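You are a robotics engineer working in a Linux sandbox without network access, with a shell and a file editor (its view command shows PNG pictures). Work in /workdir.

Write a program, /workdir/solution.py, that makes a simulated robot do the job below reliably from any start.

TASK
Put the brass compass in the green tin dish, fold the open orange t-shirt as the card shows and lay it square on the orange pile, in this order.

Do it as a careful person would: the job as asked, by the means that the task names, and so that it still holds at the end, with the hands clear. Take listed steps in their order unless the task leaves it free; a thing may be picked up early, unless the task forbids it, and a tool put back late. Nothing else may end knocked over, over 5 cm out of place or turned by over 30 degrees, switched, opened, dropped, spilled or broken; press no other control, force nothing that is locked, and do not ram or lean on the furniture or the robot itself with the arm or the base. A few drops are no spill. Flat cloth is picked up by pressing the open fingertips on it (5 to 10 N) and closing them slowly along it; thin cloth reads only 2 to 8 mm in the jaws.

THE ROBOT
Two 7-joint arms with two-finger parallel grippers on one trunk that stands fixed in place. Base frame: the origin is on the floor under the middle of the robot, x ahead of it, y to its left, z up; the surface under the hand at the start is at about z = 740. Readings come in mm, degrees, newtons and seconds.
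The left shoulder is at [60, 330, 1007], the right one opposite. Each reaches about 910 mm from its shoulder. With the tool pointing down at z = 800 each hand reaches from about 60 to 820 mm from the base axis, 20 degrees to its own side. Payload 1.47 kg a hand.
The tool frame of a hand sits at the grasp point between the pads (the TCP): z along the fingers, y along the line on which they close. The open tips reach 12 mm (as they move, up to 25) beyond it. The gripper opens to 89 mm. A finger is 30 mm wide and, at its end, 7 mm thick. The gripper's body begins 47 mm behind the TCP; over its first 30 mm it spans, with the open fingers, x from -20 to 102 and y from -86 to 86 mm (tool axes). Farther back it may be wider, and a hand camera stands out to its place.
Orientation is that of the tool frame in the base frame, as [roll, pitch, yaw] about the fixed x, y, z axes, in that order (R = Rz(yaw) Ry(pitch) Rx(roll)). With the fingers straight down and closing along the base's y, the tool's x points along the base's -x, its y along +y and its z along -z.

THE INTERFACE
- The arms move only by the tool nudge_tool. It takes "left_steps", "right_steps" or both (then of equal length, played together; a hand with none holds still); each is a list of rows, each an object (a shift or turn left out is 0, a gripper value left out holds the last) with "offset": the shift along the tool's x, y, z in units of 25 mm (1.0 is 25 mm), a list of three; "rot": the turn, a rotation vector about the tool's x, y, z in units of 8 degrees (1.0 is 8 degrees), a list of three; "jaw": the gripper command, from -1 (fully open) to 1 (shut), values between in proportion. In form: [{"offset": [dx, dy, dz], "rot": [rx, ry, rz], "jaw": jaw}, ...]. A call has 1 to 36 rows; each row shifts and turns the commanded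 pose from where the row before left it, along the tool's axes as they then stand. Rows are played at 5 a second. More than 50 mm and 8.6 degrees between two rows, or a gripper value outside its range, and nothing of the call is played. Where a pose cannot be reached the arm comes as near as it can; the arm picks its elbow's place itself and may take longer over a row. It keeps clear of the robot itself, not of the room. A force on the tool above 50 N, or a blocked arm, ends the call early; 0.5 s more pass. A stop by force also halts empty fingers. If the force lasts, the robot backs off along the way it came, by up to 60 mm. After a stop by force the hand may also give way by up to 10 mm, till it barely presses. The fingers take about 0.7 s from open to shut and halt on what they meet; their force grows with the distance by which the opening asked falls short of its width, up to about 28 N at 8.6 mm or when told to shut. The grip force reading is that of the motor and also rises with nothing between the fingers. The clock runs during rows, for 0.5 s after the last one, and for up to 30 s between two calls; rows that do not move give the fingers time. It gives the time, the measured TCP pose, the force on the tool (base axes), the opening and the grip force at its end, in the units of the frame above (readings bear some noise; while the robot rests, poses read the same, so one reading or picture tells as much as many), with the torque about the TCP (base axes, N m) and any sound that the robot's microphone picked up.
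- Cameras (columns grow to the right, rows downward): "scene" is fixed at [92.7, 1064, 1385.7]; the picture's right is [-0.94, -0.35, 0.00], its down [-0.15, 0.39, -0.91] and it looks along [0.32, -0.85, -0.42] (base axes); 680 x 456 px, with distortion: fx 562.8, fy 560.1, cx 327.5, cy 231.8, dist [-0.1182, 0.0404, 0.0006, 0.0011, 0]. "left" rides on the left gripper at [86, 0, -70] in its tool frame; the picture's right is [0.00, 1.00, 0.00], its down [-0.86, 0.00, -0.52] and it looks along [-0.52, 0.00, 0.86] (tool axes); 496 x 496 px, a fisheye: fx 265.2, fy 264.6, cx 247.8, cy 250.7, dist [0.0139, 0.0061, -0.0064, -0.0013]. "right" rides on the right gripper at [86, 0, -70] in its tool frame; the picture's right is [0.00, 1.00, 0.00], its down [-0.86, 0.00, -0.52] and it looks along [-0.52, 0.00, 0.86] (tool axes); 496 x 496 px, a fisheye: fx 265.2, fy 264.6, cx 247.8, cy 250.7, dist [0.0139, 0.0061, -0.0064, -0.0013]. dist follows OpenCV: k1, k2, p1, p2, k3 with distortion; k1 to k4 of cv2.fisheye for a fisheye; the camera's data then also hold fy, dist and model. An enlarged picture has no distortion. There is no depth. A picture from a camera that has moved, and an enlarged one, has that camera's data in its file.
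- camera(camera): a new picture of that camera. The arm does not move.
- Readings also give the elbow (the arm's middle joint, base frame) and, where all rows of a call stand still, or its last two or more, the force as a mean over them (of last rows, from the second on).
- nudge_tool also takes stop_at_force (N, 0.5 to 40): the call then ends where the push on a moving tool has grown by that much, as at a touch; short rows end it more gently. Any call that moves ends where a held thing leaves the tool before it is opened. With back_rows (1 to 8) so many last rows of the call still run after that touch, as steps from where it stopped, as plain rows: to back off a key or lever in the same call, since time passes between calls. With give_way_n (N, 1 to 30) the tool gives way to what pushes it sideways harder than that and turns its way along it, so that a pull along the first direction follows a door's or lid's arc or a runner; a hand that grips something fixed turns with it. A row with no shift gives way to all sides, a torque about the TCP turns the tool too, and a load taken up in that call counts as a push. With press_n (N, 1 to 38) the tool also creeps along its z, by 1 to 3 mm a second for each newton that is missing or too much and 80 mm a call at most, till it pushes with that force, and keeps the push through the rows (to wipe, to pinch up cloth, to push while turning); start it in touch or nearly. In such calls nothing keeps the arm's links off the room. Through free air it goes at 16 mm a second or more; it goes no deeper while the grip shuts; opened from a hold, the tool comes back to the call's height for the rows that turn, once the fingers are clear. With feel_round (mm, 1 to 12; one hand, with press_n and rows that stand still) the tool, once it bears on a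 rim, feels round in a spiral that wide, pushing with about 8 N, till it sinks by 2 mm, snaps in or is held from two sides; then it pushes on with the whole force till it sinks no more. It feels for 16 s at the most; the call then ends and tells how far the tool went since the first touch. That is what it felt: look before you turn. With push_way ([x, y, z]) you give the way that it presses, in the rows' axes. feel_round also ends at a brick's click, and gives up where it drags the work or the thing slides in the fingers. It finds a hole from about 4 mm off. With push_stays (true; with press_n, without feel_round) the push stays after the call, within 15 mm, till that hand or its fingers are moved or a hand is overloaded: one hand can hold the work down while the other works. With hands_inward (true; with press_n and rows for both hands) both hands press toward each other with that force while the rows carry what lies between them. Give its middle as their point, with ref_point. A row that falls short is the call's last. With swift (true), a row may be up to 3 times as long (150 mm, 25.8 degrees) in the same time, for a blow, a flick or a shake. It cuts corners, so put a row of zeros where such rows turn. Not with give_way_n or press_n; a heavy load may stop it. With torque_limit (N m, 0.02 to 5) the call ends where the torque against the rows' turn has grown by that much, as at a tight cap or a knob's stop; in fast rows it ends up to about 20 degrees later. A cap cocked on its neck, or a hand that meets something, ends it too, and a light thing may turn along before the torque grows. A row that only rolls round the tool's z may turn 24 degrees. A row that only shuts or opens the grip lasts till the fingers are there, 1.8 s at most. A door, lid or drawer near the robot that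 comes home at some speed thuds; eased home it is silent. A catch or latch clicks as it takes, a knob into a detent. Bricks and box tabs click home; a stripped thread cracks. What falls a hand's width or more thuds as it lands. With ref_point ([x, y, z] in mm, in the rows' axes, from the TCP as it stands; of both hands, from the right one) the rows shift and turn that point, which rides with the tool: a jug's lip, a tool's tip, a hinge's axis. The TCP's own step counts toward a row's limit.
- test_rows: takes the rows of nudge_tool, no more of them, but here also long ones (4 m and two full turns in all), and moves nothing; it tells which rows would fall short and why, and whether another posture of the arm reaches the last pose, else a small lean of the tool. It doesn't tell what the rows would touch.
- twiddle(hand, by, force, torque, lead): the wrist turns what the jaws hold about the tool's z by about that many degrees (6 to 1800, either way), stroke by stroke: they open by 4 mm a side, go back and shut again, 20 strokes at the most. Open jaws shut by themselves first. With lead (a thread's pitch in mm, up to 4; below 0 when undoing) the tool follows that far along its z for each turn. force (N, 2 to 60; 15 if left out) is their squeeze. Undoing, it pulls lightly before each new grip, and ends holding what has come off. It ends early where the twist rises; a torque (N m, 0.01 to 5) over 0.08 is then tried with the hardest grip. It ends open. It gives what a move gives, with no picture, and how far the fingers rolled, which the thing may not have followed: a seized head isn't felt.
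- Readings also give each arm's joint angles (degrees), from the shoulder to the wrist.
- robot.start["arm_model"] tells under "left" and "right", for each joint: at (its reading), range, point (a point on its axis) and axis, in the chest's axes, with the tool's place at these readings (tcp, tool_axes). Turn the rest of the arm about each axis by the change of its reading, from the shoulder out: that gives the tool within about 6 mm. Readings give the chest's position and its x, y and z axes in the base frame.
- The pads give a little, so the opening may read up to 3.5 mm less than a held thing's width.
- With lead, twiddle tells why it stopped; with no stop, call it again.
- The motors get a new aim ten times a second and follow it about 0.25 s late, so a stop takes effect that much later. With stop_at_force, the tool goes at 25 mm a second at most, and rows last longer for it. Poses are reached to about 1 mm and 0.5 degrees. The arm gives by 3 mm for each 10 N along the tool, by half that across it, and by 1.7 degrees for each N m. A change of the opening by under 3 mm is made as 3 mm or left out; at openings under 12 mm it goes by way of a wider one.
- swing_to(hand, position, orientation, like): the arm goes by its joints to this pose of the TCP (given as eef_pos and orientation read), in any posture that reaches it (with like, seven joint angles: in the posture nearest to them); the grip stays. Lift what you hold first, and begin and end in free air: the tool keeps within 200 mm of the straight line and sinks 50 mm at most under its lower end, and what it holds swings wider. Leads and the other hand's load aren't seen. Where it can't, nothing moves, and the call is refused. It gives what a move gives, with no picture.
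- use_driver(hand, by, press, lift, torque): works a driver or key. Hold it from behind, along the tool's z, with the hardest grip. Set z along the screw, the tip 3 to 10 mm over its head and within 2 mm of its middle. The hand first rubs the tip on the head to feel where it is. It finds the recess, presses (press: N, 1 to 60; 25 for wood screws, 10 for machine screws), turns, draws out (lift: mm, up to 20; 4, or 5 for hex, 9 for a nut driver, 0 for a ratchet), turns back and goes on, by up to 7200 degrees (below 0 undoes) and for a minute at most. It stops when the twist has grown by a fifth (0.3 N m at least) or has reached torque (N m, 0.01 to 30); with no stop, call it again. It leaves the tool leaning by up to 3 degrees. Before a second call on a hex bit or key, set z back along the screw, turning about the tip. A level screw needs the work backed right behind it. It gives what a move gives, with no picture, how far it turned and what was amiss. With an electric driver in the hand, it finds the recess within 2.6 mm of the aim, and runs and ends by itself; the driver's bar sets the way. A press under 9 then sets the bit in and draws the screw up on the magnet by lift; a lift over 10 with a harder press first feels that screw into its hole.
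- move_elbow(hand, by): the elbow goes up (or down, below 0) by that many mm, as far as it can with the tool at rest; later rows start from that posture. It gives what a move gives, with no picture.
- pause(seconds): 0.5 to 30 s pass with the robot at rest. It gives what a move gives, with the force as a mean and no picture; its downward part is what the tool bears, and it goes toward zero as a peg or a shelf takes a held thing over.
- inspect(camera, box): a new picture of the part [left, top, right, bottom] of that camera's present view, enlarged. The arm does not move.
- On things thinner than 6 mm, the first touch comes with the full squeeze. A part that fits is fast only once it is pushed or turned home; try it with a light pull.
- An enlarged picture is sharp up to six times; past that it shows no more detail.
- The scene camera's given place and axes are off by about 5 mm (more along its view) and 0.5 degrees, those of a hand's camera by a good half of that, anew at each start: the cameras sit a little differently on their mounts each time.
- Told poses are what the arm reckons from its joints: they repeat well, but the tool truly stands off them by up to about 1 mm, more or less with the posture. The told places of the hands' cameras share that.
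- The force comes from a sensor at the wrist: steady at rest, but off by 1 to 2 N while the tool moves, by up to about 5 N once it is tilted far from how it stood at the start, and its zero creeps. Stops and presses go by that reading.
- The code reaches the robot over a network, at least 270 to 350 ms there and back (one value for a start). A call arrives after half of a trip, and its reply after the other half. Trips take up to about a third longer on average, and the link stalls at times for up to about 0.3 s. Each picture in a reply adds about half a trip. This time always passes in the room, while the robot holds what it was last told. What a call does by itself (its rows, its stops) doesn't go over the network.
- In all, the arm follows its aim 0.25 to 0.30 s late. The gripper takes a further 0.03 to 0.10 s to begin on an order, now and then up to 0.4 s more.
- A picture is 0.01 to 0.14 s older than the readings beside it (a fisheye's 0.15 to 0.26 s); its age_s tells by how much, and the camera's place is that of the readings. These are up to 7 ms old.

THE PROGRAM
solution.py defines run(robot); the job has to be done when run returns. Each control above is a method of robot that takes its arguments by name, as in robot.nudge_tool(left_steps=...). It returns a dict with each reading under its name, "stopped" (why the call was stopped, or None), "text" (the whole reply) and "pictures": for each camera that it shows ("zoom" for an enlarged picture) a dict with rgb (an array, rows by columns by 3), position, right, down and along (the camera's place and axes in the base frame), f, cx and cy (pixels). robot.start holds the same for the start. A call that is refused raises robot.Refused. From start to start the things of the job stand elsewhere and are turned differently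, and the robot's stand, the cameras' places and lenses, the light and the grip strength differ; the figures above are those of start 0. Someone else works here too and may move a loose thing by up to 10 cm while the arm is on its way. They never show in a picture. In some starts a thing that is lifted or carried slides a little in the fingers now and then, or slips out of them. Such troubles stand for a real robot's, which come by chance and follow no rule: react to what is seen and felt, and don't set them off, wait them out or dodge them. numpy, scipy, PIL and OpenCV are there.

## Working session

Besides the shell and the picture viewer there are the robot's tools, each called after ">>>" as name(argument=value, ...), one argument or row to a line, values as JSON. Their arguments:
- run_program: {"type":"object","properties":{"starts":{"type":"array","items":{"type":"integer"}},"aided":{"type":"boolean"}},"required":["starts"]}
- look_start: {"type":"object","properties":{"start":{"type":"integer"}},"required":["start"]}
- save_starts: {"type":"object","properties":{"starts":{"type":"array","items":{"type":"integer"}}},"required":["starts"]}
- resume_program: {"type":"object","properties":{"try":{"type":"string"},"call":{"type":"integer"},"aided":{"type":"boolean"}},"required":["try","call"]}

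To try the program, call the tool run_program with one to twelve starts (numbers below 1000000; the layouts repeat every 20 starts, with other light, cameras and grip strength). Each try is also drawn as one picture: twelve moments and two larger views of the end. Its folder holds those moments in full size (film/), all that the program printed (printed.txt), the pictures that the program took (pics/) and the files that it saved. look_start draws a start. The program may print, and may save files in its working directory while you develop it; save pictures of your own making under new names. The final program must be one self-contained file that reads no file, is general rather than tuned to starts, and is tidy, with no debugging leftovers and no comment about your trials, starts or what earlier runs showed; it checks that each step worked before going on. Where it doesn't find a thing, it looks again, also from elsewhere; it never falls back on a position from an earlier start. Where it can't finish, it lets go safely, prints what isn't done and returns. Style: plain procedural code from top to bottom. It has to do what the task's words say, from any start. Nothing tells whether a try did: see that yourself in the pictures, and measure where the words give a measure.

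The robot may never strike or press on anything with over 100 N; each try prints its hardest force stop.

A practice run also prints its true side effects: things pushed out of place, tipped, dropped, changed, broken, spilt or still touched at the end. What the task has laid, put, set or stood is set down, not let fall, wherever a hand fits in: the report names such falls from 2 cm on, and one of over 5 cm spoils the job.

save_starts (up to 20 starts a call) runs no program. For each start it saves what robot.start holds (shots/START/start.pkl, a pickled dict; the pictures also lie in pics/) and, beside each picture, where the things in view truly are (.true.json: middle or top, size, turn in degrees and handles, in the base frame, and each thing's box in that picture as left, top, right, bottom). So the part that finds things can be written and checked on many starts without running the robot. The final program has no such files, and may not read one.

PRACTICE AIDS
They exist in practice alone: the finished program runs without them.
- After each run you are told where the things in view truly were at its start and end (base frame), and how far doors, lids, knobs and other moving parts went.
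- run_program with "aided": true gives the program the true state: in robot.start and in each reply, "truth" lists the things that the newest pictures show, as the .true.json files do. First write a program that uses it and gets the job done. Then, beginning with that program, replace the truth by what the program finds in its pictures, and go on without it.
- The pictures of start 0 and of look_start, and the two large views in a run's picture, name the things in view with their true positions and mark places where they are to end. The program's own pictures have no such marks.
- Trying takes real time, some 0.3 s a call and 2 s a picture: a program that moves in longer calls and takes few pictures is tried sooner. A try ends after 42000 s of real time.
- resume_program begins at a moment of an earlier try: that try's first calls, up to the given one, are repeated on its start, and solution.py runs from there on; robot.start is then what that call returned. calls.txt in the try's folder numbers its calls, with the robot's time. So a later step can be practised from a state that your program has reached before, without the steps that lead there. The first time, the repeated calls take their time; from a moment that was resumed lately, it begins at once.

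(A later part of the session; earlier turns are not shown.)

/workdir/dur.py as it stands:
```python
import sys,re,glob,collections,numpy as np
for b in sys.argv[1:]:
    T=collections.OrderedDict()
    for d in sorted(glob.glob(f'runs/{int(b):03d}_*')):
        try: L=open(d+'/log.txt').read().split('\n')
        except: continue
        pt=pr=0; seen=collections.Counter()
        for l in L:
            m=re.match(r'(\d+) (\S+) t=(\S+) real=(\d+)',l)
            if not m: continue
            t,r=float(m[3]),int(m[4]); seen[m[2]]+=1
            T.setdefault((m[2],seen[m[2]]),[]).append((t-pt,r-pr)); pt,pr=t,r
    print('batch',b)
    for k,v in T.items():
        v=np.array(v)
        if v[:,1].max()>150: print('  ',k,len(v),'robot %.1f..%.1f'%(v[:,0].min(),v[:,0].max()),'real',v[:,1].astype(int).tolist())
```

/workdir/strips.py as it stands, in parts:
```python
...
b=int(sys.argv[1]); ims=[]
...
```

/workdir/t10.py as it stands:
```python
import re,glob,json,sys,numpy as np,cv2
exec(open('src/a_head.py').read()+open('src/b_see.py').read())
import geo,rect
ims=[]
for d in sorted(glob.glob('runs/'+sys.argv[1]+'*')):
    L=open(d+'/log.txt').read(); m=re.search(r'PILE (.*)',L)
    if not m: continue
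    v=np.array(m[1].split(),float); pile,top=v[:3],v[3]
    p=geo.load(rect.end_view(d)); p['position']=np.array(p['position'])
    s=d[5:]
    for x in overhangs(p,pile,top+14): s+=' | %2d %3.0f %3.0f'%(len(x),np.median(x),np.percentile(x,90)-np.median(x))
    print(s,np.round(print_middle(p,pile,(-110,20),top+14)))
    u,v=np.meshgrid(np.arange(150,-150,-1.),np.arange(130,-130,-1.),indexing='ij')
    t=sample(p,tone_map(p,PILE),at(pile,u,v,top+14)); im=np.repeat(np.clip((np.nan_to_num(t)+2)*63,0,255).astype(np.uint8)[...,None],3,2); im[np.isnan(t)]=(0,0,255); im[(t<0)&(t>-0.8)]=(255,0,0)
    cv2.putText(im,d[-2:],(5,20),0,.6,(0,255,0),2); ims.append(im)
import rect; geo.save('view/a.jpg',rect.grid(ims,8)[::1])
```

>>> run_program(
  starts=[1000,1001,1002,1003,1004,1005,1006,1007,1008,1009,1010,1011],
)

```text
start 1000: the program ran to its end; ended at 171 s after 80 calls; force stops 0; side effects: none; picture: runs/016_start1000/film.png
truly, at the start (base frame, mm): brass compass middle [410.0, -119.0, 791.0], turned -60.0 degrees; compass dish top [671.0, -208.0, 744.0], turned -109.0 degrees; orange t-shirt middle [503.0, 269.0, 742.0], its own corners (two of the hem, then the upper outer ends) [[253.0, 406.0, 742.0], [293.0, 76.0, 742.0], [647.0, 32.0, 743.0], [586.0, 533.0, 743.0]], the middle of its top edge [704.0, 293.0, 742.0], 100% lying open; folded orange t-shirt middle [415.0, -123.0, 771.0], turned -83.0 degrees; folded orange t-shirt middle [427.0, -115.0, 750.0], turned -86.0 degrees; green tin dish middle [671.0, -208.0, 750.0], turned -109.0 degrees
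truly, at the end (base frame, mm): brass compass middle [667.0, -206.0, 753.0], turned -79.0 degrees; compass dish top [671.0, -208.0, 744.0], turned -109.0 degrees; orange t-shirt middle [409.0, -130.0, 793.0], its own corners (two of the hem, then the upper outer ends) [[508.0, -64.0, 791.0], [536.0, -194.0, 787.0], [455.0, -99.0, 787.0], [459.0, -166.0, 793.0]], the middle of its top edge [513.0, -123.0, 789.0], 29% lying open; folded orange t-shirt middle [415.0, -124.0, 771.0], turned -83.0 degrees; folded orange t-shirt middle [427.0, -115.0, 750.0], turned -86.0 degrees; green tin dish middle [671.0, -208.0, 750.0], turned -109.0 degrees
Not done: put the compass in the dish (it no longer lies there).

start 1001: the simulator could not run this start; take another

start 1002: the program ran to its end; ended at 178 s after 78 calls; force stops 0; side effects: none; picture: runs/016_start1002/film.png
truly, at the start (base frame, mm): brass compass middle [425.0, -266.0, 791.0], turned -44.0 degrees; compass dish top [649.0, -274.0, 744.0], turned -80.0 degrees; orange t-shirt middle [512.0, 180.0, 742.0], its own corners (two of the hem, then the upper outer ends) [[262.0, 317.0, 742.0], [303.0, -14.0, 742.0], [657.0, -56.0, 743.0], [595.0, 444.0, 743.0]], the middle of its top edge [713.0, 205.0, 742.0], 100% lying open; folded orange t-shirt middle [431.0, -269.0, 771.0], turned -68.0 degrees; folded orange t-shirt middle [439.0, -261.0, 750.0], turned -70.0 degrees; green tin dish middle [649.0, -274.0, 750.0], turned -80.0 degrees; folding card middle [823.0, -177.0, 873.0], turned -90.0 degrees
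truly, at the end (base frame, mm): brass compass middle [647.0, -281.0, 753.0], turned -34.0 degrees; compass dish top [649.0, -274.0, 744.0], turned -80.0 degrees; orange t-shirt middle [431.0, -270.0, 793.0], its own corners (two of the hem, then the upper outer ends) [[506.0, -157.0, 787.0], [559.0, -271.0, 790.0], [478.0, -229.0, 787.0], [487.0, -299.0, 795.0]], the middle of its top edge [528.0, -238.0, 789.0], 31% lying open; folded orange t-shirt middle [431.0, -269.0, 771.0], turned -68.0 degrees; folded orange t-shirt middle [439.0, -261.0, 750.0], turned -70.0 degrees; green tin dish middle [649.0, -274.0, 750.0], turned -80.0 degrees
Done: the compass is in the dish and the folded t-shirt lies on the pile.

start 1003: the program ran to its end; ended at 182 s after 78 calls; force stops 0; side effects: none; picture: runs/016_start1003/film.png
truly, at the start (base frame, mm): brass compass middle [445.0, -240.0, 791.0], turned -65.0 degrees; compass dish top [684.0, -304.0, 744.0], turned -92.0 degrees; orange t-shirt middle [553.0, 149.0, 742.0], its own corners (two of the hem, then the upper outer ends) [[304.0, 287.0, 742.0], [343.0, -43.0, 742.0], [696.0, -88.0, 743.0], [637.0, 413.0, 743.0]], the middle of its top edge [754.0, 173.0, 742.0], 100% lying open; folded orange t-shirt middle [450.0, -244.0, 771.0], turned -88.0 degrees; folded orange t-shirt middle [460.0, -240.0, 750.0], turned -91.0 degrees; green tin dish middle [684.0, -304.0, 750.0], turned -92.0 degrees
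truly, at the end (base frame, mm): brass compass middle [683.0, -313.0, 753.0], turned -65.0 degrees; compass dish top [684.0, -304.0, 744.0], turned -92.0 degrees; orange t-shirt middle [454.0, -242.0, 792.0], its own corners (two of the hem, then the upper outer ends) [[569.0, -175.0, 788.0], [578.0, -298.0, 791.0], [497.0, -195.0, 791.0], [502.0, -284.0, 794.0]], the middle of its top edge [554.0, -238.0, 789.0], 29% lying open; folded orange t-shirt middle [450.0, -244.0, 771.0], turned -88.0 degrees; folded orange t-shirt middle [460.0, -240.0, 750.0], turned -91.0 degrees; green tin dish middle [684.0, -304.0, 750.0], turned -92.0 degrees
Done: the compass is in the dish and the folded t-shirt lies on the pile.

start 1004: the simulator could not run this start; take another

start 1005: the program ran to its end; ended at 171 s after 78 calls; force stops 0; side effects: none; picture: runs/016_start1005/film.png
truly, at the start (base frame, mm): brass compass middle [394.0, -259.0, 791.0], turned -59.0 degrees; compass dish top [669.0, -198.0, 744.0], turned -97.0 degrees; orange t-shirt middle [521.0, 166.0, 742.0], its own corners (two of the hem, then the upper outer ends) [[271.0, 303.0, 742.0], [312.0, -28.0, 742.0], [666.0, -71.0, 743.0], [604.0, 431.0, 743.0]], the middle of its top edge [722.0, 191.0, 742.0], 100% lying open; folded orange t-shirt middle [399.0, -263.0, 771.0], turned -83.0 degrees; folded orange t-shirt middle [411.0, -254.0, 750.0], turned -86.0 degrees; green tin dish middle [669.0, -198.0, 750.0], turned -97.0 degrees; folding card middle [851.0, -72.0, 873.0], turned -91.0 degrees
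truly, at the end (base frame, mm): brass compass middle [671.0, -197.0, 753.0], turned -66.0 degrees; compass dish top [669.0, -198.0, 744.0], turned -97.0 degrees; orange t-shirt middle [399.0, -260.0, 794.0], its own corners (two of the hem, then the upper outer ends) [[498.0, -200.0, 789.0], [514.0, -296.0, 788.0], [436.0, -218.0, 790.0], [463.0, -288.0, 794.0]], the middle of its top edge [502.0, -247.0, 787.0], 28% lying open; folded orange t-shirt middle [399.0, -263.0, 771.0], turned -83.0 degrees; folded orange t-shirt middle [411.0, -254.0, 750.0], turned -86.0 degrees; green tin dish middle [669.0, -198.0, 750.0], turned -97.0 degrees
Done: the compass is in the dish and the folded t-shirt lies on the pile.

start 1006: the program ran to its end; ended at 167 s after 78 calls; force stops 0; side effects: none; picture: runs/016_start1006/film.png
truly, at the start (base frame, mm): brass compass middle [380.0, -146.0, 791.0], turned -69.0 degrees; compass dish top [597.0, -192.0, 744.0], turned -101.0 degrees; orange t-shirt middle [471.0, 216.0, 742.0], its own corners (two of the hem, then the upper outer ends) [[221.0, 353.0, 742.0], [262.0, 22.0, 742.0], [616.0, -21.0, 743.0], [554.0, 480.0, 743.0]], the middle of its top edge [672.0, 240.0, 742.0], 100% lying open; folded orange t-shirt middle [384.0, -151.0, 771.0], turned -93.0 degrees; folded orange t-shirt middle [394.0, -150.0, 750.0], turned -95.0 degrees; green tin dish middle [597.0, -192.0, 750.0], turned -101.0 degrees; folding card middle [771.0, -163.0, 873.0], turned -90.0 degrees
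truly, at the end (base frame, mm): brass compass middle [598.0, -192.0, 753.0], turned -80.0 degrees; compass dish top [597.0, -192.0, 744.0], turned -101.0 degrees; orange t-shirt middle [384.0, -157.0, 793.0], its own corners (two of the hem, then the upper outer ends) [[492.0, -125.0, 796.0], [489.0, -181.0, 797.0], [427.0, -152.0, 796.0], [439.0, -195.0, 799.0]], the middle of its top edge [487.0, -166.0, 797.0], 28% lying open; folded orange t-shirt middle [384.0, -151.0, 771.0], turned -93.0 degrees; folded orange t-shirt middle [394.0, -150.0, 750.0], turned -95.0 degrees; green tin dish middle [597.0, -192.0, 750.0], turned -101.0 degrees; folding card middle [771.0, -163.0, 873.0], turned -90.0 degrees
Done: the compass is in the dish and the folded t-shirt lies on the pile.

start 1007: the program ran to its end; ended at 182 s after 78 calls; force stops 0; side effects: none; picture: runs/016_start1007/film.png
truly, at the start (base frame, mm): brass compass middle [398.0, -258.0, 791.0], turned -60.0 degrees; compass dish top [628.0, -244.0, 744.0], turned -96.0 degrees; orange t-shirt middle [521.0, 166.0, 742.0], its own corners (two of the hem, then the upper outer ends) [[271.0, 303.0, 742.0], [312.0, -28.0, 742.0], [666.0, -71.0, 743.0], [604.0, 431.0, 743.0]], the middle of its top edge [722.0, 191.0, 742.0], 100% lying open; folded orange t-shirt middle [403.0, -262.0, 771.0], turned -84.0 degrees; folded orange t-shirt middle [415.0, -254.0, 750.0], turned -86.0 degrees; green tin dish middle [628.0, -244.0, 750.0], turned -96.0 degrees
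truly, at the end (base frame, mm): brass compass middle [628.0, -244.0, 753.0], turned -65.0 degrees; compass dish top [628.0, -244.0, 744.0], turned -96.0 degrees; orange t-shirt middle [403.0, -261.0, 794.0], its own corners (two of the hem, then the upper outer ends) [[506.0, -197.0, 791.0], [519.0, -287.0, 796.0], [439.0, -210.0, 791.0], [471.0, -273.0, 791.0]], the middle of its top edge [505.0, -266.0, 793.0], 28% lying open; folded orange t-shirt middle [403.0, -262.0, 771.0], turned -84.0 degrees; folded orange t-shirt middle [415.0, -254.0, 750.0], turned -86.0 degrees; green tin dish middle [628.0, -244.0, 750.0], turned -96.0 degrees
Done: the compass is in the dish and the folded t-shirt lies on the pile.

start 1008: the program ran to its end; ended at 171 s after 78 calls; force stops 0; side effects: none; picture: runs/016_start1008/film.png
truly, at the start (base frame, mm): brass compass middle [420.0, -151.0, 791.0], turned -76.0 degrees; compass dish top [650.0, -165.0, 744.0], turned -89.0 degrees; orange t-shirt middle [521.0, 216.0, 742.0], its own corners (two of the hem, then the upper outer ends) [[271.0, 353.0, 742.0], [312.0, 22.0, 742.0], [666.0, -21.0, 743.0], [604.0, 481.0, 743.0]], the middle of its top edge [722.0, 241.0, 742.0], 100% lying open; folded orange t-shirt middle [424.0, -157.0, 771.0], turned -100.0 degrees; folded orange t-shirt middle [433.0, -159.0, 750.0], turned -102.0 degrees; green tin dish middle [650.0, -165.0, 750.0], turned -89.0 degrees; folding card middle [822.0, -98.0, 873.0], turned -90.0 degrees
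truly, at the end (base frame, mm): brass compass middle [650.0, -166.0, 753.0], turned -77.0 degrees; compass dish top [650.0, -165.0, 744.0], turned -89.0 degrees; orange t-shirt middle [424.0, -160.0, 794.0], its own corners (two of the hem, then the upper outer ends) [[530.0, -130.0, 792.0], [529.0, -217.0, 788.0], [478.0, -123.0, 794.0], [463.0, -213.0, 796.0]], the middle of its top edge [528.0, -175.0, 788.0], 27% lying open; folded orange t-shirt middle [424.0, -157.0, 771.0], turned -100.0 degrees; folded orange t-shirt middle [433.0, -159.0, 750.0], turned -102.0 degrees; green tin dish middle [650.0, -165.0, 750.0], turned -89.0 degrees
Done: the compass is in the dish and the folded t-shirt lies on the pile.

start 1009: the program ran to its end; ended at 175 s after 78 calls; force stops 0; side effects: none; picture: runs/016_start1009/film.png
truly, at the start (base frame, mm): brass compass middle [380.0, -172.0, 791.0], turned -67.0 degrees; compass dish top [598.0, -186.0, 744.0], turned -85.0 degrees; orange t-shirt middle [471.0, 216.0, 742.0], its own corners (two of the hem, then the upper outer ends) [[221.0, 353.0, 742.0], [262.0, 22.0, 742.0], [616.0, -21.0, 743.0], [554.0, 480.0, 743.0]], the middle of its top edge [672.0, 241.0, 742.0], 100% lying open; folded orange t-shirt middle [385.0, -177.0, 771.0], turned -91.0 degrees; folded orange t-shirt middle [395.0, -175.0, 750.0], turned -93.0 degrees; green tin dish middle [598.0, -186.0, 750.0], turned -85.0 degrees; folding card middle [779.0, -138.0, 873.0], turned -91.0 degrees
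truly, at the end (base frame, mm): brass compass middle [596.0, -191.0, 753.0], turned -61.0 degrees; compass dish top [598.0, -186.0, 744.0], turned -85.0 degrees; orange t-shirt middle [386.0, -177.0, 793.0], its own corners (two of the hem, then the upper outer ends) [[492.0, -135.0, 791.0], [500.0, -207.0, 788.0], [431.0, -123.0, 791.0], [428.0, -220.0, 795.0]], the middle of its top edge [493.0, -180.0, 790.0], 27% lying open; folded orange t-shirt middle [385.0, -177.0, 771.0], turned -91.0 degrees; folded orange t-shirt middle [395.0, -175.0, 750.0], turned -93.0 degrees; green tin dish middle [598.0, -186.0, 750.0], turned -85.0 degrees; folding card middle [779.0, -138.0, 873.0], turned -91.0 degrees
Done: the compass is in the dish and the folded t-shirt lies on the pile.

start 1010: the program ran to its end; ended at 187 s after 78 calls; force stops 0; side effects: none; picture: runs/016_start1010/film.png
truly, at the start (base frame, mm): brass compass middle [366.0, -224.0, 791.0], turned -50.0 degrees; compass dish top [595.0, -183.0, 744.0], turned -100.0 degrees; orange t-shirt middle [455.0, 223.0, 742.0], its own corners (two of the hem, then the upper outer ends) [[204.0, 359.0, 742.0], [246.0, 29.0, 742.0], [601.0, -13.0, 743.0], [537.0, 488.0, 743.0]], the middle of its top edge [656.0, 248.0, 742.0], 100% lying open; green tin dish middle [595.0, -183.0, 750.0], turned -100.0 degrees; folded orange t-shirt middle [371.0, -227.0, 771.0], turned -74.0 degrees; folded orange t-shirt middle [381.0, -216.0, 750.0], turned -77.0 degrees; folding card middle [784.0, -115.0, 873.0], turned -89.0 degrees
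truly, at the end (base frame, mm): brass compass middle [599.0, -188.0, 753.0], turned -61.0 degrees; compass dish top [595.0, -183.0, 744.0], turned -100.0 degrees; orange t-shirt middle [370.0, -228.0, 792.0], its own corners (two of the hem, then the upper outer ends) [[462.0, -144.0, 789.0], [496.0, -251.0, 789.0], [419.0, -196.0, 787.0], [439.0, -246.0, 795.0]], the middle of its top edge [469.0, -205.0, 788.0], 29% lying open; folded orange t-shirt middle [371.0, -227.0, 771.0], turned -74.0 degrees; folded orange t-shirt middle [381.0, -216.0, 750.0], turned -77.0 degrees; green tin dish middle [595.0, -183.0, 750.0], turned -100.0 degrees; folding card middle [784.0, -115.0, 873.0], turned -89.0 degrees
Done: the compass is in the dish and the folded t-shirt lies on the pile.

start 1011: the simulator could not run this start; take another
```

```bash
cd /workdir; python meas.py 16 2>/dev/null; python t10.py 016; python rect.py 16 0; python dur.py 16; for k in 1001 1004 1011; do tail -2 runs/016_start$k/log.txt | cut -c1-200; done; grep -l REFUSED runs/016*/log.txt; tail -16 runs/016_start1000/log.txt | cut -c1-150
```

```text
start  L80  R80   L0   R0 L-80 R-80 Wcol Wfol farL farR farM nrL  nrR  pr_u pr_v  ang  top
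1000  100 -110   90 -105   84  -92  210  176  100   98   92 -112 -115  -58   -6 -2.5    0
1001   82  -81   86  -85   84  -82  163  166   86   84   87 -108 -108  -53    1  1.0    0
1002  106 -102   98 -106   88  -90  208  177  104  111  100 -112 -110  -53   -5 -4.5    0
1003   92 -108   88 -100   81  -92  200  172  108  121  108 -109 -112  -50   -8 -1.5    0
1004   56  -58   81  -86   76  -84  113  160   74   76   77 -114 -114  -63   -0  1.8    0
1005  104  -96   93  -90   85  -82  200  168  107  106  101 -106 -107  -41   -1 -0.8    0
1006   96  -96   84 -104   82  -95  192  176  102  107  101 -111 -112  -51   -7 -3.0    0
1007  108 -104   90  -96   82  -87  211  169  102  110  100 -107 -106  -50  -10 -4.2    0
1008   99 -101   86  -96   80  -94  200  174  102  108   98 -114 -112  -51   -9  4.2    0
1009   94 -102   84  -98   78  -92  196  171  106  119  104 -108 -118  -46  -10  3.2    0
1010  104 -104   96 -104   86  -93  208  178  102  105   98 -114 -115  -54    0 -2.0    0
1011   66  -44   92  -74   92  -72  110  163   78   70   78 -110 -108  -59    7  0.0    0
mean   92  -92   89  -96   83  -88  184  171   98  101   95 -110 -112  -52   -4 -0.7    0
sd   15.7 19.9  4.8  9.5  4.1  6.4 34.7  5.6 11.0 15.8  9.6  2.6  3.5  5.6  5.2  2.7  0.0
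016_start1000 | 18   2   6 | 22  -1   3 | 24   0   7 | 24  14   8 [-50.  -6.]
016_start1002 | 18   4  12 | 22  -0   2 | 24   8   6 | 24  15   7 [-45.  -5.]
016_start1003 | 18   7  11 | 22   5   1 | 24   0   6 | 24  10   6 [-49.  -4.]
016_start1005 | 18   6   7 | 22  -5   1 | 24  -1   9 | 24   6   4 [-28.  -2.]
016_start1006 | 18   7   2 | 22   2   2 | 24  -0   8 | 24  10   2 [-46.  -1.]
016_start1007 | 18   6   6 | 22  -5   1 | 24  -2  13 | 24   8   8 [-46. -10.]
016_start1008 | 18   4   9 | 22   3   2 | 24  -0  10 | 24   4   4 [-38.  -3.]
016_start1009 | 18   6  13 | 22   3   1 | 24  -6   6 | 24  10   2 [-49. -10.]
016_start1010 | 18   1   8 | 22   4   2 | 24  10   5 | 24  12   2 [-47.   5.]
batch 16
   ('fold_side/pinch_line/grip', 1) 12 robot 2.2..3.6 real [111, 183, 170, 171, 220, 140, 191, 141, 287, 154, 208, 159]
   ('fold_side/pinch_line/grip', 2) 12 robot 1.6..6.0 real [393, 124, 411, 366, 444, 177, 116, 431, 448, 450, 391, 452]
   ('fold_side/pinch_line/move', 3) 12 robot 1.2..2.2 real [130, 114, 148, 84, 148, 183, 59, 95, 97, 107, 134, 141]
   ('fold_sides/fold_side/move', 1) 12 robot 2.9..4.1 real [169, 433, 194, 217, 233, 385, 174, 175, 134, 186, 193, 350]
   ('fold_sides/fold_side/move', 2) 12 robot 3.4..4.3 real [192, 357, 180, 158, 320, 332, 198, 201, 145, 164, 169, 435]
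   ('fold_sides/fold_side/move', 3) 12 robot 1.2..2.1 real [57, 128, 68, 55, 184, 125, 78, 99, 67, 66, 74, 179]
   ('fold_side/pinch_line/grip', 3) 12 robot 2.1..2.8 real [121, 132, 96, 79, 130, 109, 94, 91, 84, 88, 119, 210]
   ('fold_side/pinch_line/grip', 4) 9 robot 5.8..5.9 real [418, 405, 351, 479, 306, 381, 361, 392, 508]
   ('fold_sides/fold_side/move', 7) 9 robot 3.0..3.9 real [255, 259, 218, 297, 165, 263, 284, 338, 276]
   ('fold_sides/fold_side/move', 8) 9 robot 3.4..4.4 real [320, 304, 304, 361, 217, 328, 291, 381, 411]
   ('fold_sides/fold_side/move', 9) 9 robot 2.2..2.3 real [209, 204, 181, 121, 192, 236, 190, 209, 162]
   ('fold_onto_pile/pinch_line/grip', 1) 9 robot 2.4..3.0 real [261, 193, 335, 121, 301, 192, 240, 139, 106]
   ('fold_onto_pile/pinch_line/grip', 2) 9 robot 1.4..6.0 real [333, 280, 300, 80, 519, 412, 77, 317, 343]
   ('fold_onto_pile/carry/move', 1) 9 robot 3.2..4.0 real [129, 126, 123, 126, 122, 137, 151, 130, 140]
   ('fold_onto_pile/carry/move', 2) 9 robot 3.4..4.4 real [131, 129, 127, 165, 127, 177, 124, 132, 121]
   ('fold_onto_pile/carry/move', 4) 9 robot 4.0..5.0 real [176, 188, 205, 164, 176, 183, 205, 161, 149]
42 fold_side/pinch_line/move t=79.8 real=1780 | l [622 229 772] [-180    0 -173] F[0 0 0] gap 33.9 g 0 | r [242 179 771] [-180    0    7] F[0 0 0] gap 34.5 g 0
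43 fold_side/pinch_line/grip t=82.5 real=1912 | l [624 228 768] [ 180    0 -173] F[ 0 -1  6] gap 11.9 g 1 | r [244 181 768] [-180    0    7] F[0 0 6] gap 11.9 g 1
42 fold_side/pinch_line/move t=87.9 real=1992 | l [614 253 774] [ 180    0 -172] F[0 0 0] gap 33.6 g 0 | r [234 199 772] [-180    0    7] F[0 0 0] gap 33.6 g 0
43 fold_side/pinch_line/grip t=90.4 real=2122 | l [616 252 767] [-180    0 -172] F[0 0 7] gap 12.3 g 1 | r [235 201 768] [-180    0    7] F[0 0 6] gap 12.3 g 2
42 fold_side/pinch_line/move t=84.3 real=2147 | l [684 253 771] [-180    0 -173] F[0 0 0] gap 34.1 g 0 | r [305 204 772] [-180    0    7] F[0 0 0] gap 33.7 g 0
43 fold_side/pinch_line/grip t=86.8 real=2357 | l [686 253 768] [-180    0 -173] F[0 0 6] gap 12.3 g 1 | r [306 206 767] [-180    0    7] F[1 1 6] gap 12.3 g 2
68 fold_onto_pile/carry/move t=144.7 real=4230 | l [324 -62 824] [180   0  96] F[ 1 -1  1] gap 7.3 g 10 | r [ 338 -203  824] [180   0 -84] F[1 1 0] ga
69 fold_onto_pile/carry/move t=146.9 real=4316 | l [289 -64 827] [180   0  96] F[0 0 0] gap 24.4 g 0 | r [ 302 -206  827] [-180    0  -84] F[0 0 0] ga
70 fold_onto_pile/carry/move t=149.1 real=4355 | l [407 -52 986] [-180    0   96] F[0 0 0] gap 24.4 g 0 | r [ 421 -195  987] [-180    0  -85] F[0 0 0]
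71 fold_and_stack/rise/move t=150.8 real=4359 | l [406 -53 986] [-180    0   96] F[0 0 0] gap 88.9 g 0 | r [ 421 -195  987] [-180    0  -85] F[0 0 0] 
72 run/fold_and_stack/take_stance t=157.9 real=4375 | l [ 420  200 1080] [-180    0 -180] F[0 0 0] gap 88.9 g 0 | r [ 421 -195  986] [-180    0  -85] 
73 run/fold_and_stack/take_stance t=164.0 real=4389 | l [ 420  200 1080] [-180    0 -180] F[0 0 0] gap 88.9 g 0 | r [ 400 -180 1045] [180   0 180] F[0
74 run/check_stack/snap inspect {'camera': 'scene', 'box': [336, 187, 599, 358]}
   PILE 413.1 -122.7 6.4 780.9
75 check_stack/views/move t=165.8 real=4394 | l [ 420  200 1080] [-180    0 -180] F[0 0 0] gap 88.9 g 0 | r [ 412 -123 1066] [180   0 180] F[1 0 0] ga
76 check_stack/views/photo camera {'camera': 'right'}
77 look_at_right_side/views/move t=167.5 real=4400 | l [ 420  200 1080] [-180    0 -180] F[0 0 0] gap 88.9 g 0 | r [ 400 -180 1044] [180   0 180] F[0 
78 look_at_right_side/views/photo camera {'camera': 'right'}
   locate dish [ 665.6 -205.2  -19.2]
   locate compass [ 340.6 -157.8   -1.8]
79 let_go/rise/move t=169.5 real=4407 | l [ 420  200 1080] [-180    0 -180] F[0 0 0] gap 88.9 g 0 | r [ 401 -180 1045] [180   0 180] F[1 0 0] gap 88.9
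80 let_go/rise/move t=170.5 real=4410 | l [ 420  200 1080] [-180    0 -180] F[0 0 0] gap 88.9 g 0 | r [ 401 -180 1045] [180   0 180] F[1 0 0] gap 88.9
```

View /workdir/view/a.jpg

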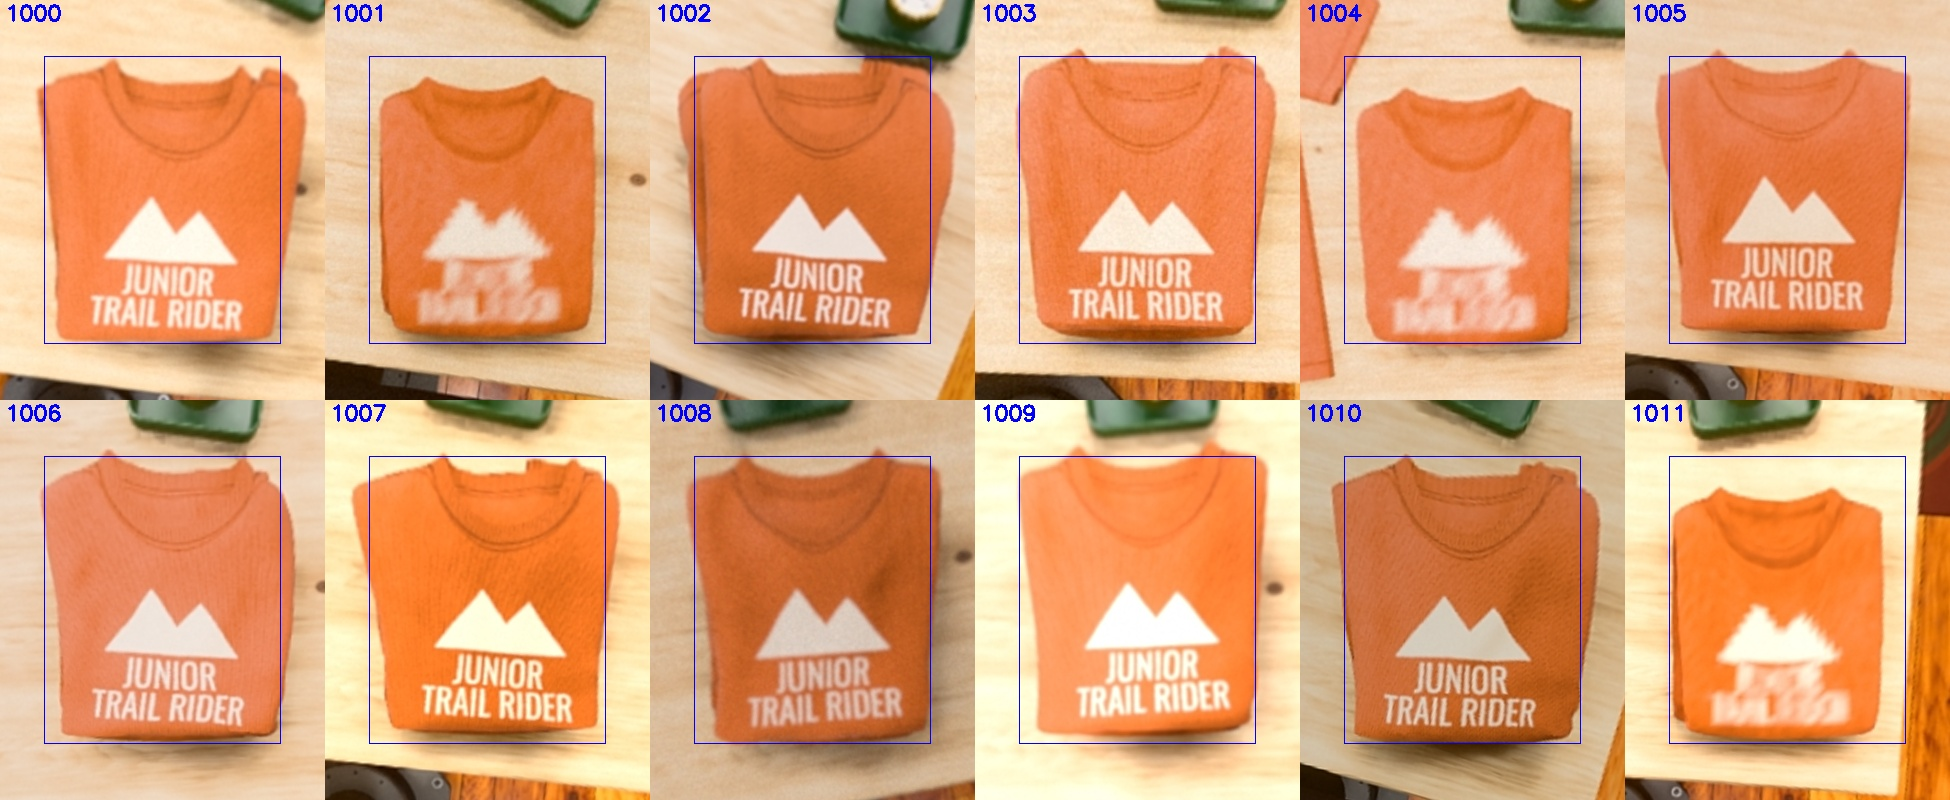

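```bash
cd /workdir; cat strips.py; grep -h '^close\|close ' runs/00[2-8]*/log.txt runs/00[2-8]*/printed.txt 2>/dev/null | head -5 | cut -c1-250; grep -n "def still" -A8 exp/lib.py; sed -n 105,112p exp/lib.py; for d in runs/00[1-8]*; do echo $d $(awk '{t=$2; if(NR>1 && $4=="nudge_tool") printf "%.1f ", t-p; p=t}' $d/calls.txt 2>/dev/null| cut -c1-130); done | head -30
```

```text
import sys,re
from rect import *
b=int(sys.argv[1]); ims=[]
for d in runs(b):
    L=open(d+'/log.txt').read(); k=d.split('start')[1]
    what=sys.argv[2] if len(sys.argv)>2 else 'S'
    m=re.findall(r'locate t-shirt with its sides in \[(.*?)\]' if what=='S' else r'locate half-folded t-shirt \[(.*?)\]',L)
    if not m: continue
    p=np.array(m[-1].split(),float)
    ov=[f for f in sorted(glob.glob(d+'/pics/*_left.png')) if load(f)['position'][2]>1140 and abs(load(f)['position'][1]-210)<15 and not os.path.basename(f).startswith('000')]
    f=ov[2] if what=='S' else ov[1]
    c=np.r_[p[:2],0]+Rz(p[2])@[220,0 if what=='S' else 60,0]; s=.8
    hv=130 if what=='S' else 200
    im=plane(load(f),c,p[2],747,250,hv,s); o=0 if what=='S' else 60
    for v,col in ((85,(0,0,255)),(0,(0,200,0)),(-85,(0,0,255))): cv2.line(im,(int((hv+o-v)/s),0),(int((hv+o-v)/s),999),col,1)
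    for u in (0,222,433): cv2.line(im,(0,int((470-u)/s)),(999,int((470-u)/s)),(0,0,255),1)
    cv2.putText(im,k+' %.1f'%p[2],(5,20),0,.7,(0,0,255),2); ims.append(im)
save('view/a.jpg',grid(ims,6 if what=='S' else 4))
close t=31.2 real=507 stopped None | l [688.0, 199.5, 767.2] [-179.7, 2.8, -172.9] F[-0.3, 0.6, 7.3] gap 5.2 g 2.8 | r [304.3, 154.9, 767.9] [-179.7, -0.1, 6.8] F[1.1, 0.3, 5.8] gap 5.2 g 7.2
close t=57.9 real=1280 stopped None | l [667.6, 255.2, 767.4] [-179.7, 2.5, -171.9] F[0.0, 0.4, 6.9] gap 5.6 g 5.2 | r [285.3, 201.9, 767.6] [-179.5, -0.3, 8.1] F[0.3, -0.5, 7.1] gap 2.8 g 27.9
close t=93.1 real=1933 stopped None | l [485.3, 224.4, 769.2] [179.4, 0.2, 98.5] F[-0.6, 0.5, 7.1] gap 7.2 g 12.1 | r [504.8, 93.7, 770.1] [-179.6, 0.3, -81.6] F[-0.3, 0.4, 6.8] gap 8.0 g 14.7
close t=32.2 real=486 stopped None | l [653.2, 96.0, 768.0] [-179.6, 0.7, -173.1] F[-0.4, 0.5, 6.7] gap 6.5 g 3.8 | r [273.6, 52.7, 767.3] [-179.8, -0.3, 7.0] F[1.1, -1.3, 7.3] gap 6.5 g 2.7
close t=58.1 real=1305 stopped None | l [627.6, 249.6, 767.9] [179.8, 0.2, -174.1] F[-0.1, -0.2, 6.9] gap 5.4 g 4.9 | r [247.6, 213.5, 767.4] [-179.7, -0.2, 5.9] F[0.0, 0.4, 7.1] gap 5.4 g 4.2
62:def still(hands,gaps,tag="",**kw):
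63-    r=note(S["robot"].nudge_tool(**{h+"_steps":[{"jaw":jaw_of(g)} if g is not None else {"offset":[0,0,0]} for g in gaps] for h in hands},**kw)); show(tag)
64-    return r
65-def begin(robot):
66-    S["robot"]=robot; S["t0"]=time.time(); note(robot.start); show("begin")
67-def cam(c): return S["robot"].camera(camera=c)
68-def zoom(c,box): return S["robot"].inspect(camera=c,box=[int(b) for b in box])
69-def truth(r,name):
70-    for t in r.get("truth",[]):
    q=np.array(p,float)-R[:,2]*ext(g)
    s=R[2,0]
    q=q+R[:,0]*15*np.clip(s/0.2,-1,1)*np.array([0,0,1])
    return q+[0,0,clear]
def pinch(gap,force=7,steps=None,**at):
    move(tag="over",**{h:[(tcp_for(p,R,gap,70),R,gap),(tcp_for(p,R,gap,4),R,gap)] for h,(p,R) in at.items()})
    return still(list(at),[gap]*4+list(steps if steps is not None else np.arange(gap-9,12,-9))+[0],"close",press_n=force)
def layout(robot):
runs/002_start0
runs/003_start0 2.9 8.8 2.2
runs/004_start0
runs/005_start11 7.7 2.5 2.7 1.7 4.3
runs/005_start16 7.4 2.2 2.4 1.6 4.2
runs/005_start8 7.8 4.5 5.0 3.8 2.4 1.7
runs/005_start9 7.8 3.6 3.2 3.2 1.7 3.6
runs/006_start1 3.8 2.2 1.3 3.4 4.6
runs/006_start10 3.8 1.5 2.4 2.2 2.0
runs/006_start11 3.0 2.3 2.3 2.4 3.3
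runs/006_start14 7.5 3.8 3.6 1.3 1.2 4.2
runs/006_start16 2.1 2.6 1.7 4.0 3.2
runs/006_start18 7.3 3.2 3.7 1.2 1.7 3.1
runs/006_start19 6.7 3.4 3.7 2.6 2.0 4.3
runs/006_start2 1.6 2.2 1.2 1.3 2.1
runs/006_start5 3.0 7.6 3.0 1.9 2.1
runs/006_start7 6.9 3.1 3.6 1.3 1.7 2.9
runs/006_start8 7.3 2.9 2.4 3.5 1.4 3.6
runs/006_start9 6.6 4.7 2.7 2.6 2.8 4.2
runs/007_start0 2.1 1.9 3.0 1.8 1.5 2.9 2.6 3.0 3.6 2.2 1.6 2.6 3.4 3.6 2.3 1.4 2.8 3.5 4.6 4.4 2.2 2.4
runs/007_start1 2.3 2.1 3.2 1.7 1.6 2.6 2.4 3.1 3.7 2.4 2.0 2.5 3.9 3.7 3.0 1.5 2.4 3.5 3.7 4.6 2.3 2.3
runs/007_start10 2.2 2.0 3.1 1.9 1.5 2.8 2.3 3.0 3.7 2.3 1.5 2.5 3.5 3.7 2.3 1.5 2.2 3.5 4.3 4.5 2.4 2.2
runs/007_start12 2.1 1.8 3.2 1.9 1.5 2.8 2.6 3.1 3.7 2.2 1.5 2.7 3.6 3.6 2.3 2.3 2.9 4.3 5.4 4.5 2.8 2.4
runs/007_start13 2.1 2.0 3.3 2.0 1.5 2.7 2.5 3.3 3.6 2.3 1.6 2.7 3.5 3.7 2.2 1.5 3.1 3.5 5.4 4.8 2.3 3.1
runs/007_start14 2.3 2.0 3.3 1.8 1.5 2.7 2.1 3.1 3.8 2.4 1.6 2.8 4.9 3.8 2.4 1.6 2.3 3.5 4.2 4.5 2.3 2.3
runs/007_start17 2.1 2.0 2.8 1.8 1.5 2.4 2.4 3.1 3.7 2.3 2.2 3.3 4.2 3.9 2.4 1.7 2.1 3.6 4.1 4.5 2.3 2.6
runs/007_start2 2.1 2.2 3.8 1.9 2.3 3.0 2.1 3.1 3.9 2.2 1.1 2.4 3.2 3.3 2.3 1.4 2.4 3.4 4.1 4.5 2.2 2.3
runs/007_start3 2.0 2.0 3.2 1.6 1.5 3.0 3.3 3.1 1.8 1.5 1.5 1.9 2.0 1.1 3.8 1.6 3.2 4.3 3.2 4.7 2.2 2.3
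runs/007_start4 2.2 1.9 3.2 1.8 1.4 3.2 2.3 3.2 3.8 2.3 1.5 2.4 3.4 3.6 2.2 1.7 2.9 3.4 4.0 4.4 2.3 3.0
runs/008_start0 2.0 2.0 3.2 1.4 1.4 3.0 2.5 6.7 3.0 3.8 2.4 2.2 3.6 4.1 6.7 3.6 3.7 2.6 2.2 3.2 2.4 6.7 3.4 4.0 4.4 2.4 2.3
```

```bash
cd /workdir; python strips.py 16 S; cp view/a.jpg view/s16.jpg; python strips.py 15 S 2>&1 | tail -1; python - <<'E'
import cv2,numpy as np
a=cv2.imread('view/s16.jpg'); b=cv2.imread('view/a.jpg'); print(a.shape,b.shape)
im=np.vstack([a,b]); cv2.imwrite('view/b.jpg',cv2.resize(im,None,fx=.75,fy=.75,interpolation=cv2.INTER_AREA))
E
for k in 1000 1002 1007; do grep -E "pinch_line/(grip|move)" runs/016_start$k/log.txt | tail -4| cut -c1-170; done
```

```text
(1250, 1950, 3) (1250, 1950, 3)
59 fold_onto_pile/pinch_line/move t=120.6 real=2985 | l [474 229 776] [-180    0   99] F[0 0 0] gap 49.9 g 0 | r [499  93 777] [180   0 -81] F[0 0 0] gap 49.9 g 0
60 fold_onto_pile/pinch_line/grip t=123.6 real=3246 | l [476 228 769] [180   0  99] F[0 0 6] gap 13.2 g 2 | r [502  95 770] [-180    0  -81] F[2 0 6] gap 13.6 g 4
61 fold_onto_pile/pinch_line/grip t=129.4 real=3579 | l [476 228 769] [180   0  99] F[0 0 6] gap 7.7 g 11 | r [502  94 770] [-179    0  -81] F[2 1 6] gap 7.7 g 14
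62 fold_onto_pile/pinch_line/move t=130.7 real=3645 | l [474 229 794] [180   0  99] F[ 0  0 -1] gap 7.3 g 10 | r [499  93 793] [-180    0  -81] F[0 0 0] gap 7.3 g 12
59 fold_onto_pile/pinch_line/move t=127.2 real=3080 | l [489 215 776] [180   0  98] F[0 0 0] gap 50.0 g 0 | r [511  80 776] [180   0 -82] F[0 0 0] gap 49.6 g 0
60 fold_onto_pile/pinch_line/grip t=130.0 real=3273 | l [489 215 770] [180   0  98] F[0 0 6] gap 13.2 g 4 | r [513  80 768] [-180    0  -82] F[0 0 6] gap 13.7 g 3
61 fold_onto_pile/pinch_line/grip t=135.8 real=3553 | l [489 215 770] [180   0  98] F[-1  0  6] gap 6.3 g 12 | r [513  80 768] [-180    0  -82] F[0 0 7] gap 6.3 g 14
62 fold_onto_pile/pinch_line/move t=137.1 real=3609 | l [487 216 794] [180   0  98] F[0 0 0] gap 6.3 g 12 | r [511  78 790] [180   0 -82] F[ 0  1 -1] gap 6.3 g 14
59 fold_onto_pile/pinch_line/move t=128.7 real=3093 | l [495 202 776] [180   0  99] F[0 0 0] gap 50.0 g 0 | r [520  66 775] [-180    0  -81] F[0 1 0] gap 49.6 g 0
60 fold_onto_pile/pinch_line/grip t=131.1 real=3285 | l [496 202 769] [180   0  99] F[-1  0  8] gap 14.1 g 4 | r [522  67 771] [-179    0  -81] F[1 1 6] gap 13.7 g 3
61 fold_onto_pile/pinch_line/grip t=137.0 real=3697 | l [496 202 769] [180   0  99] F[-2  0  8] gap 8.0 g 12 | r [522  67 770] [-179    0  -81] F[0 0 6] gap 7.2 g 14
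62 fold_onto_pile/pinch_line/move t=138.6 real=3778 | l [495 201 794] [-180    0   99] F[0 0 0] gap 6.8 g 9 | r [520  66 794] [-180    0  -81] F[0 1 0] gap 6.8 g 14
```

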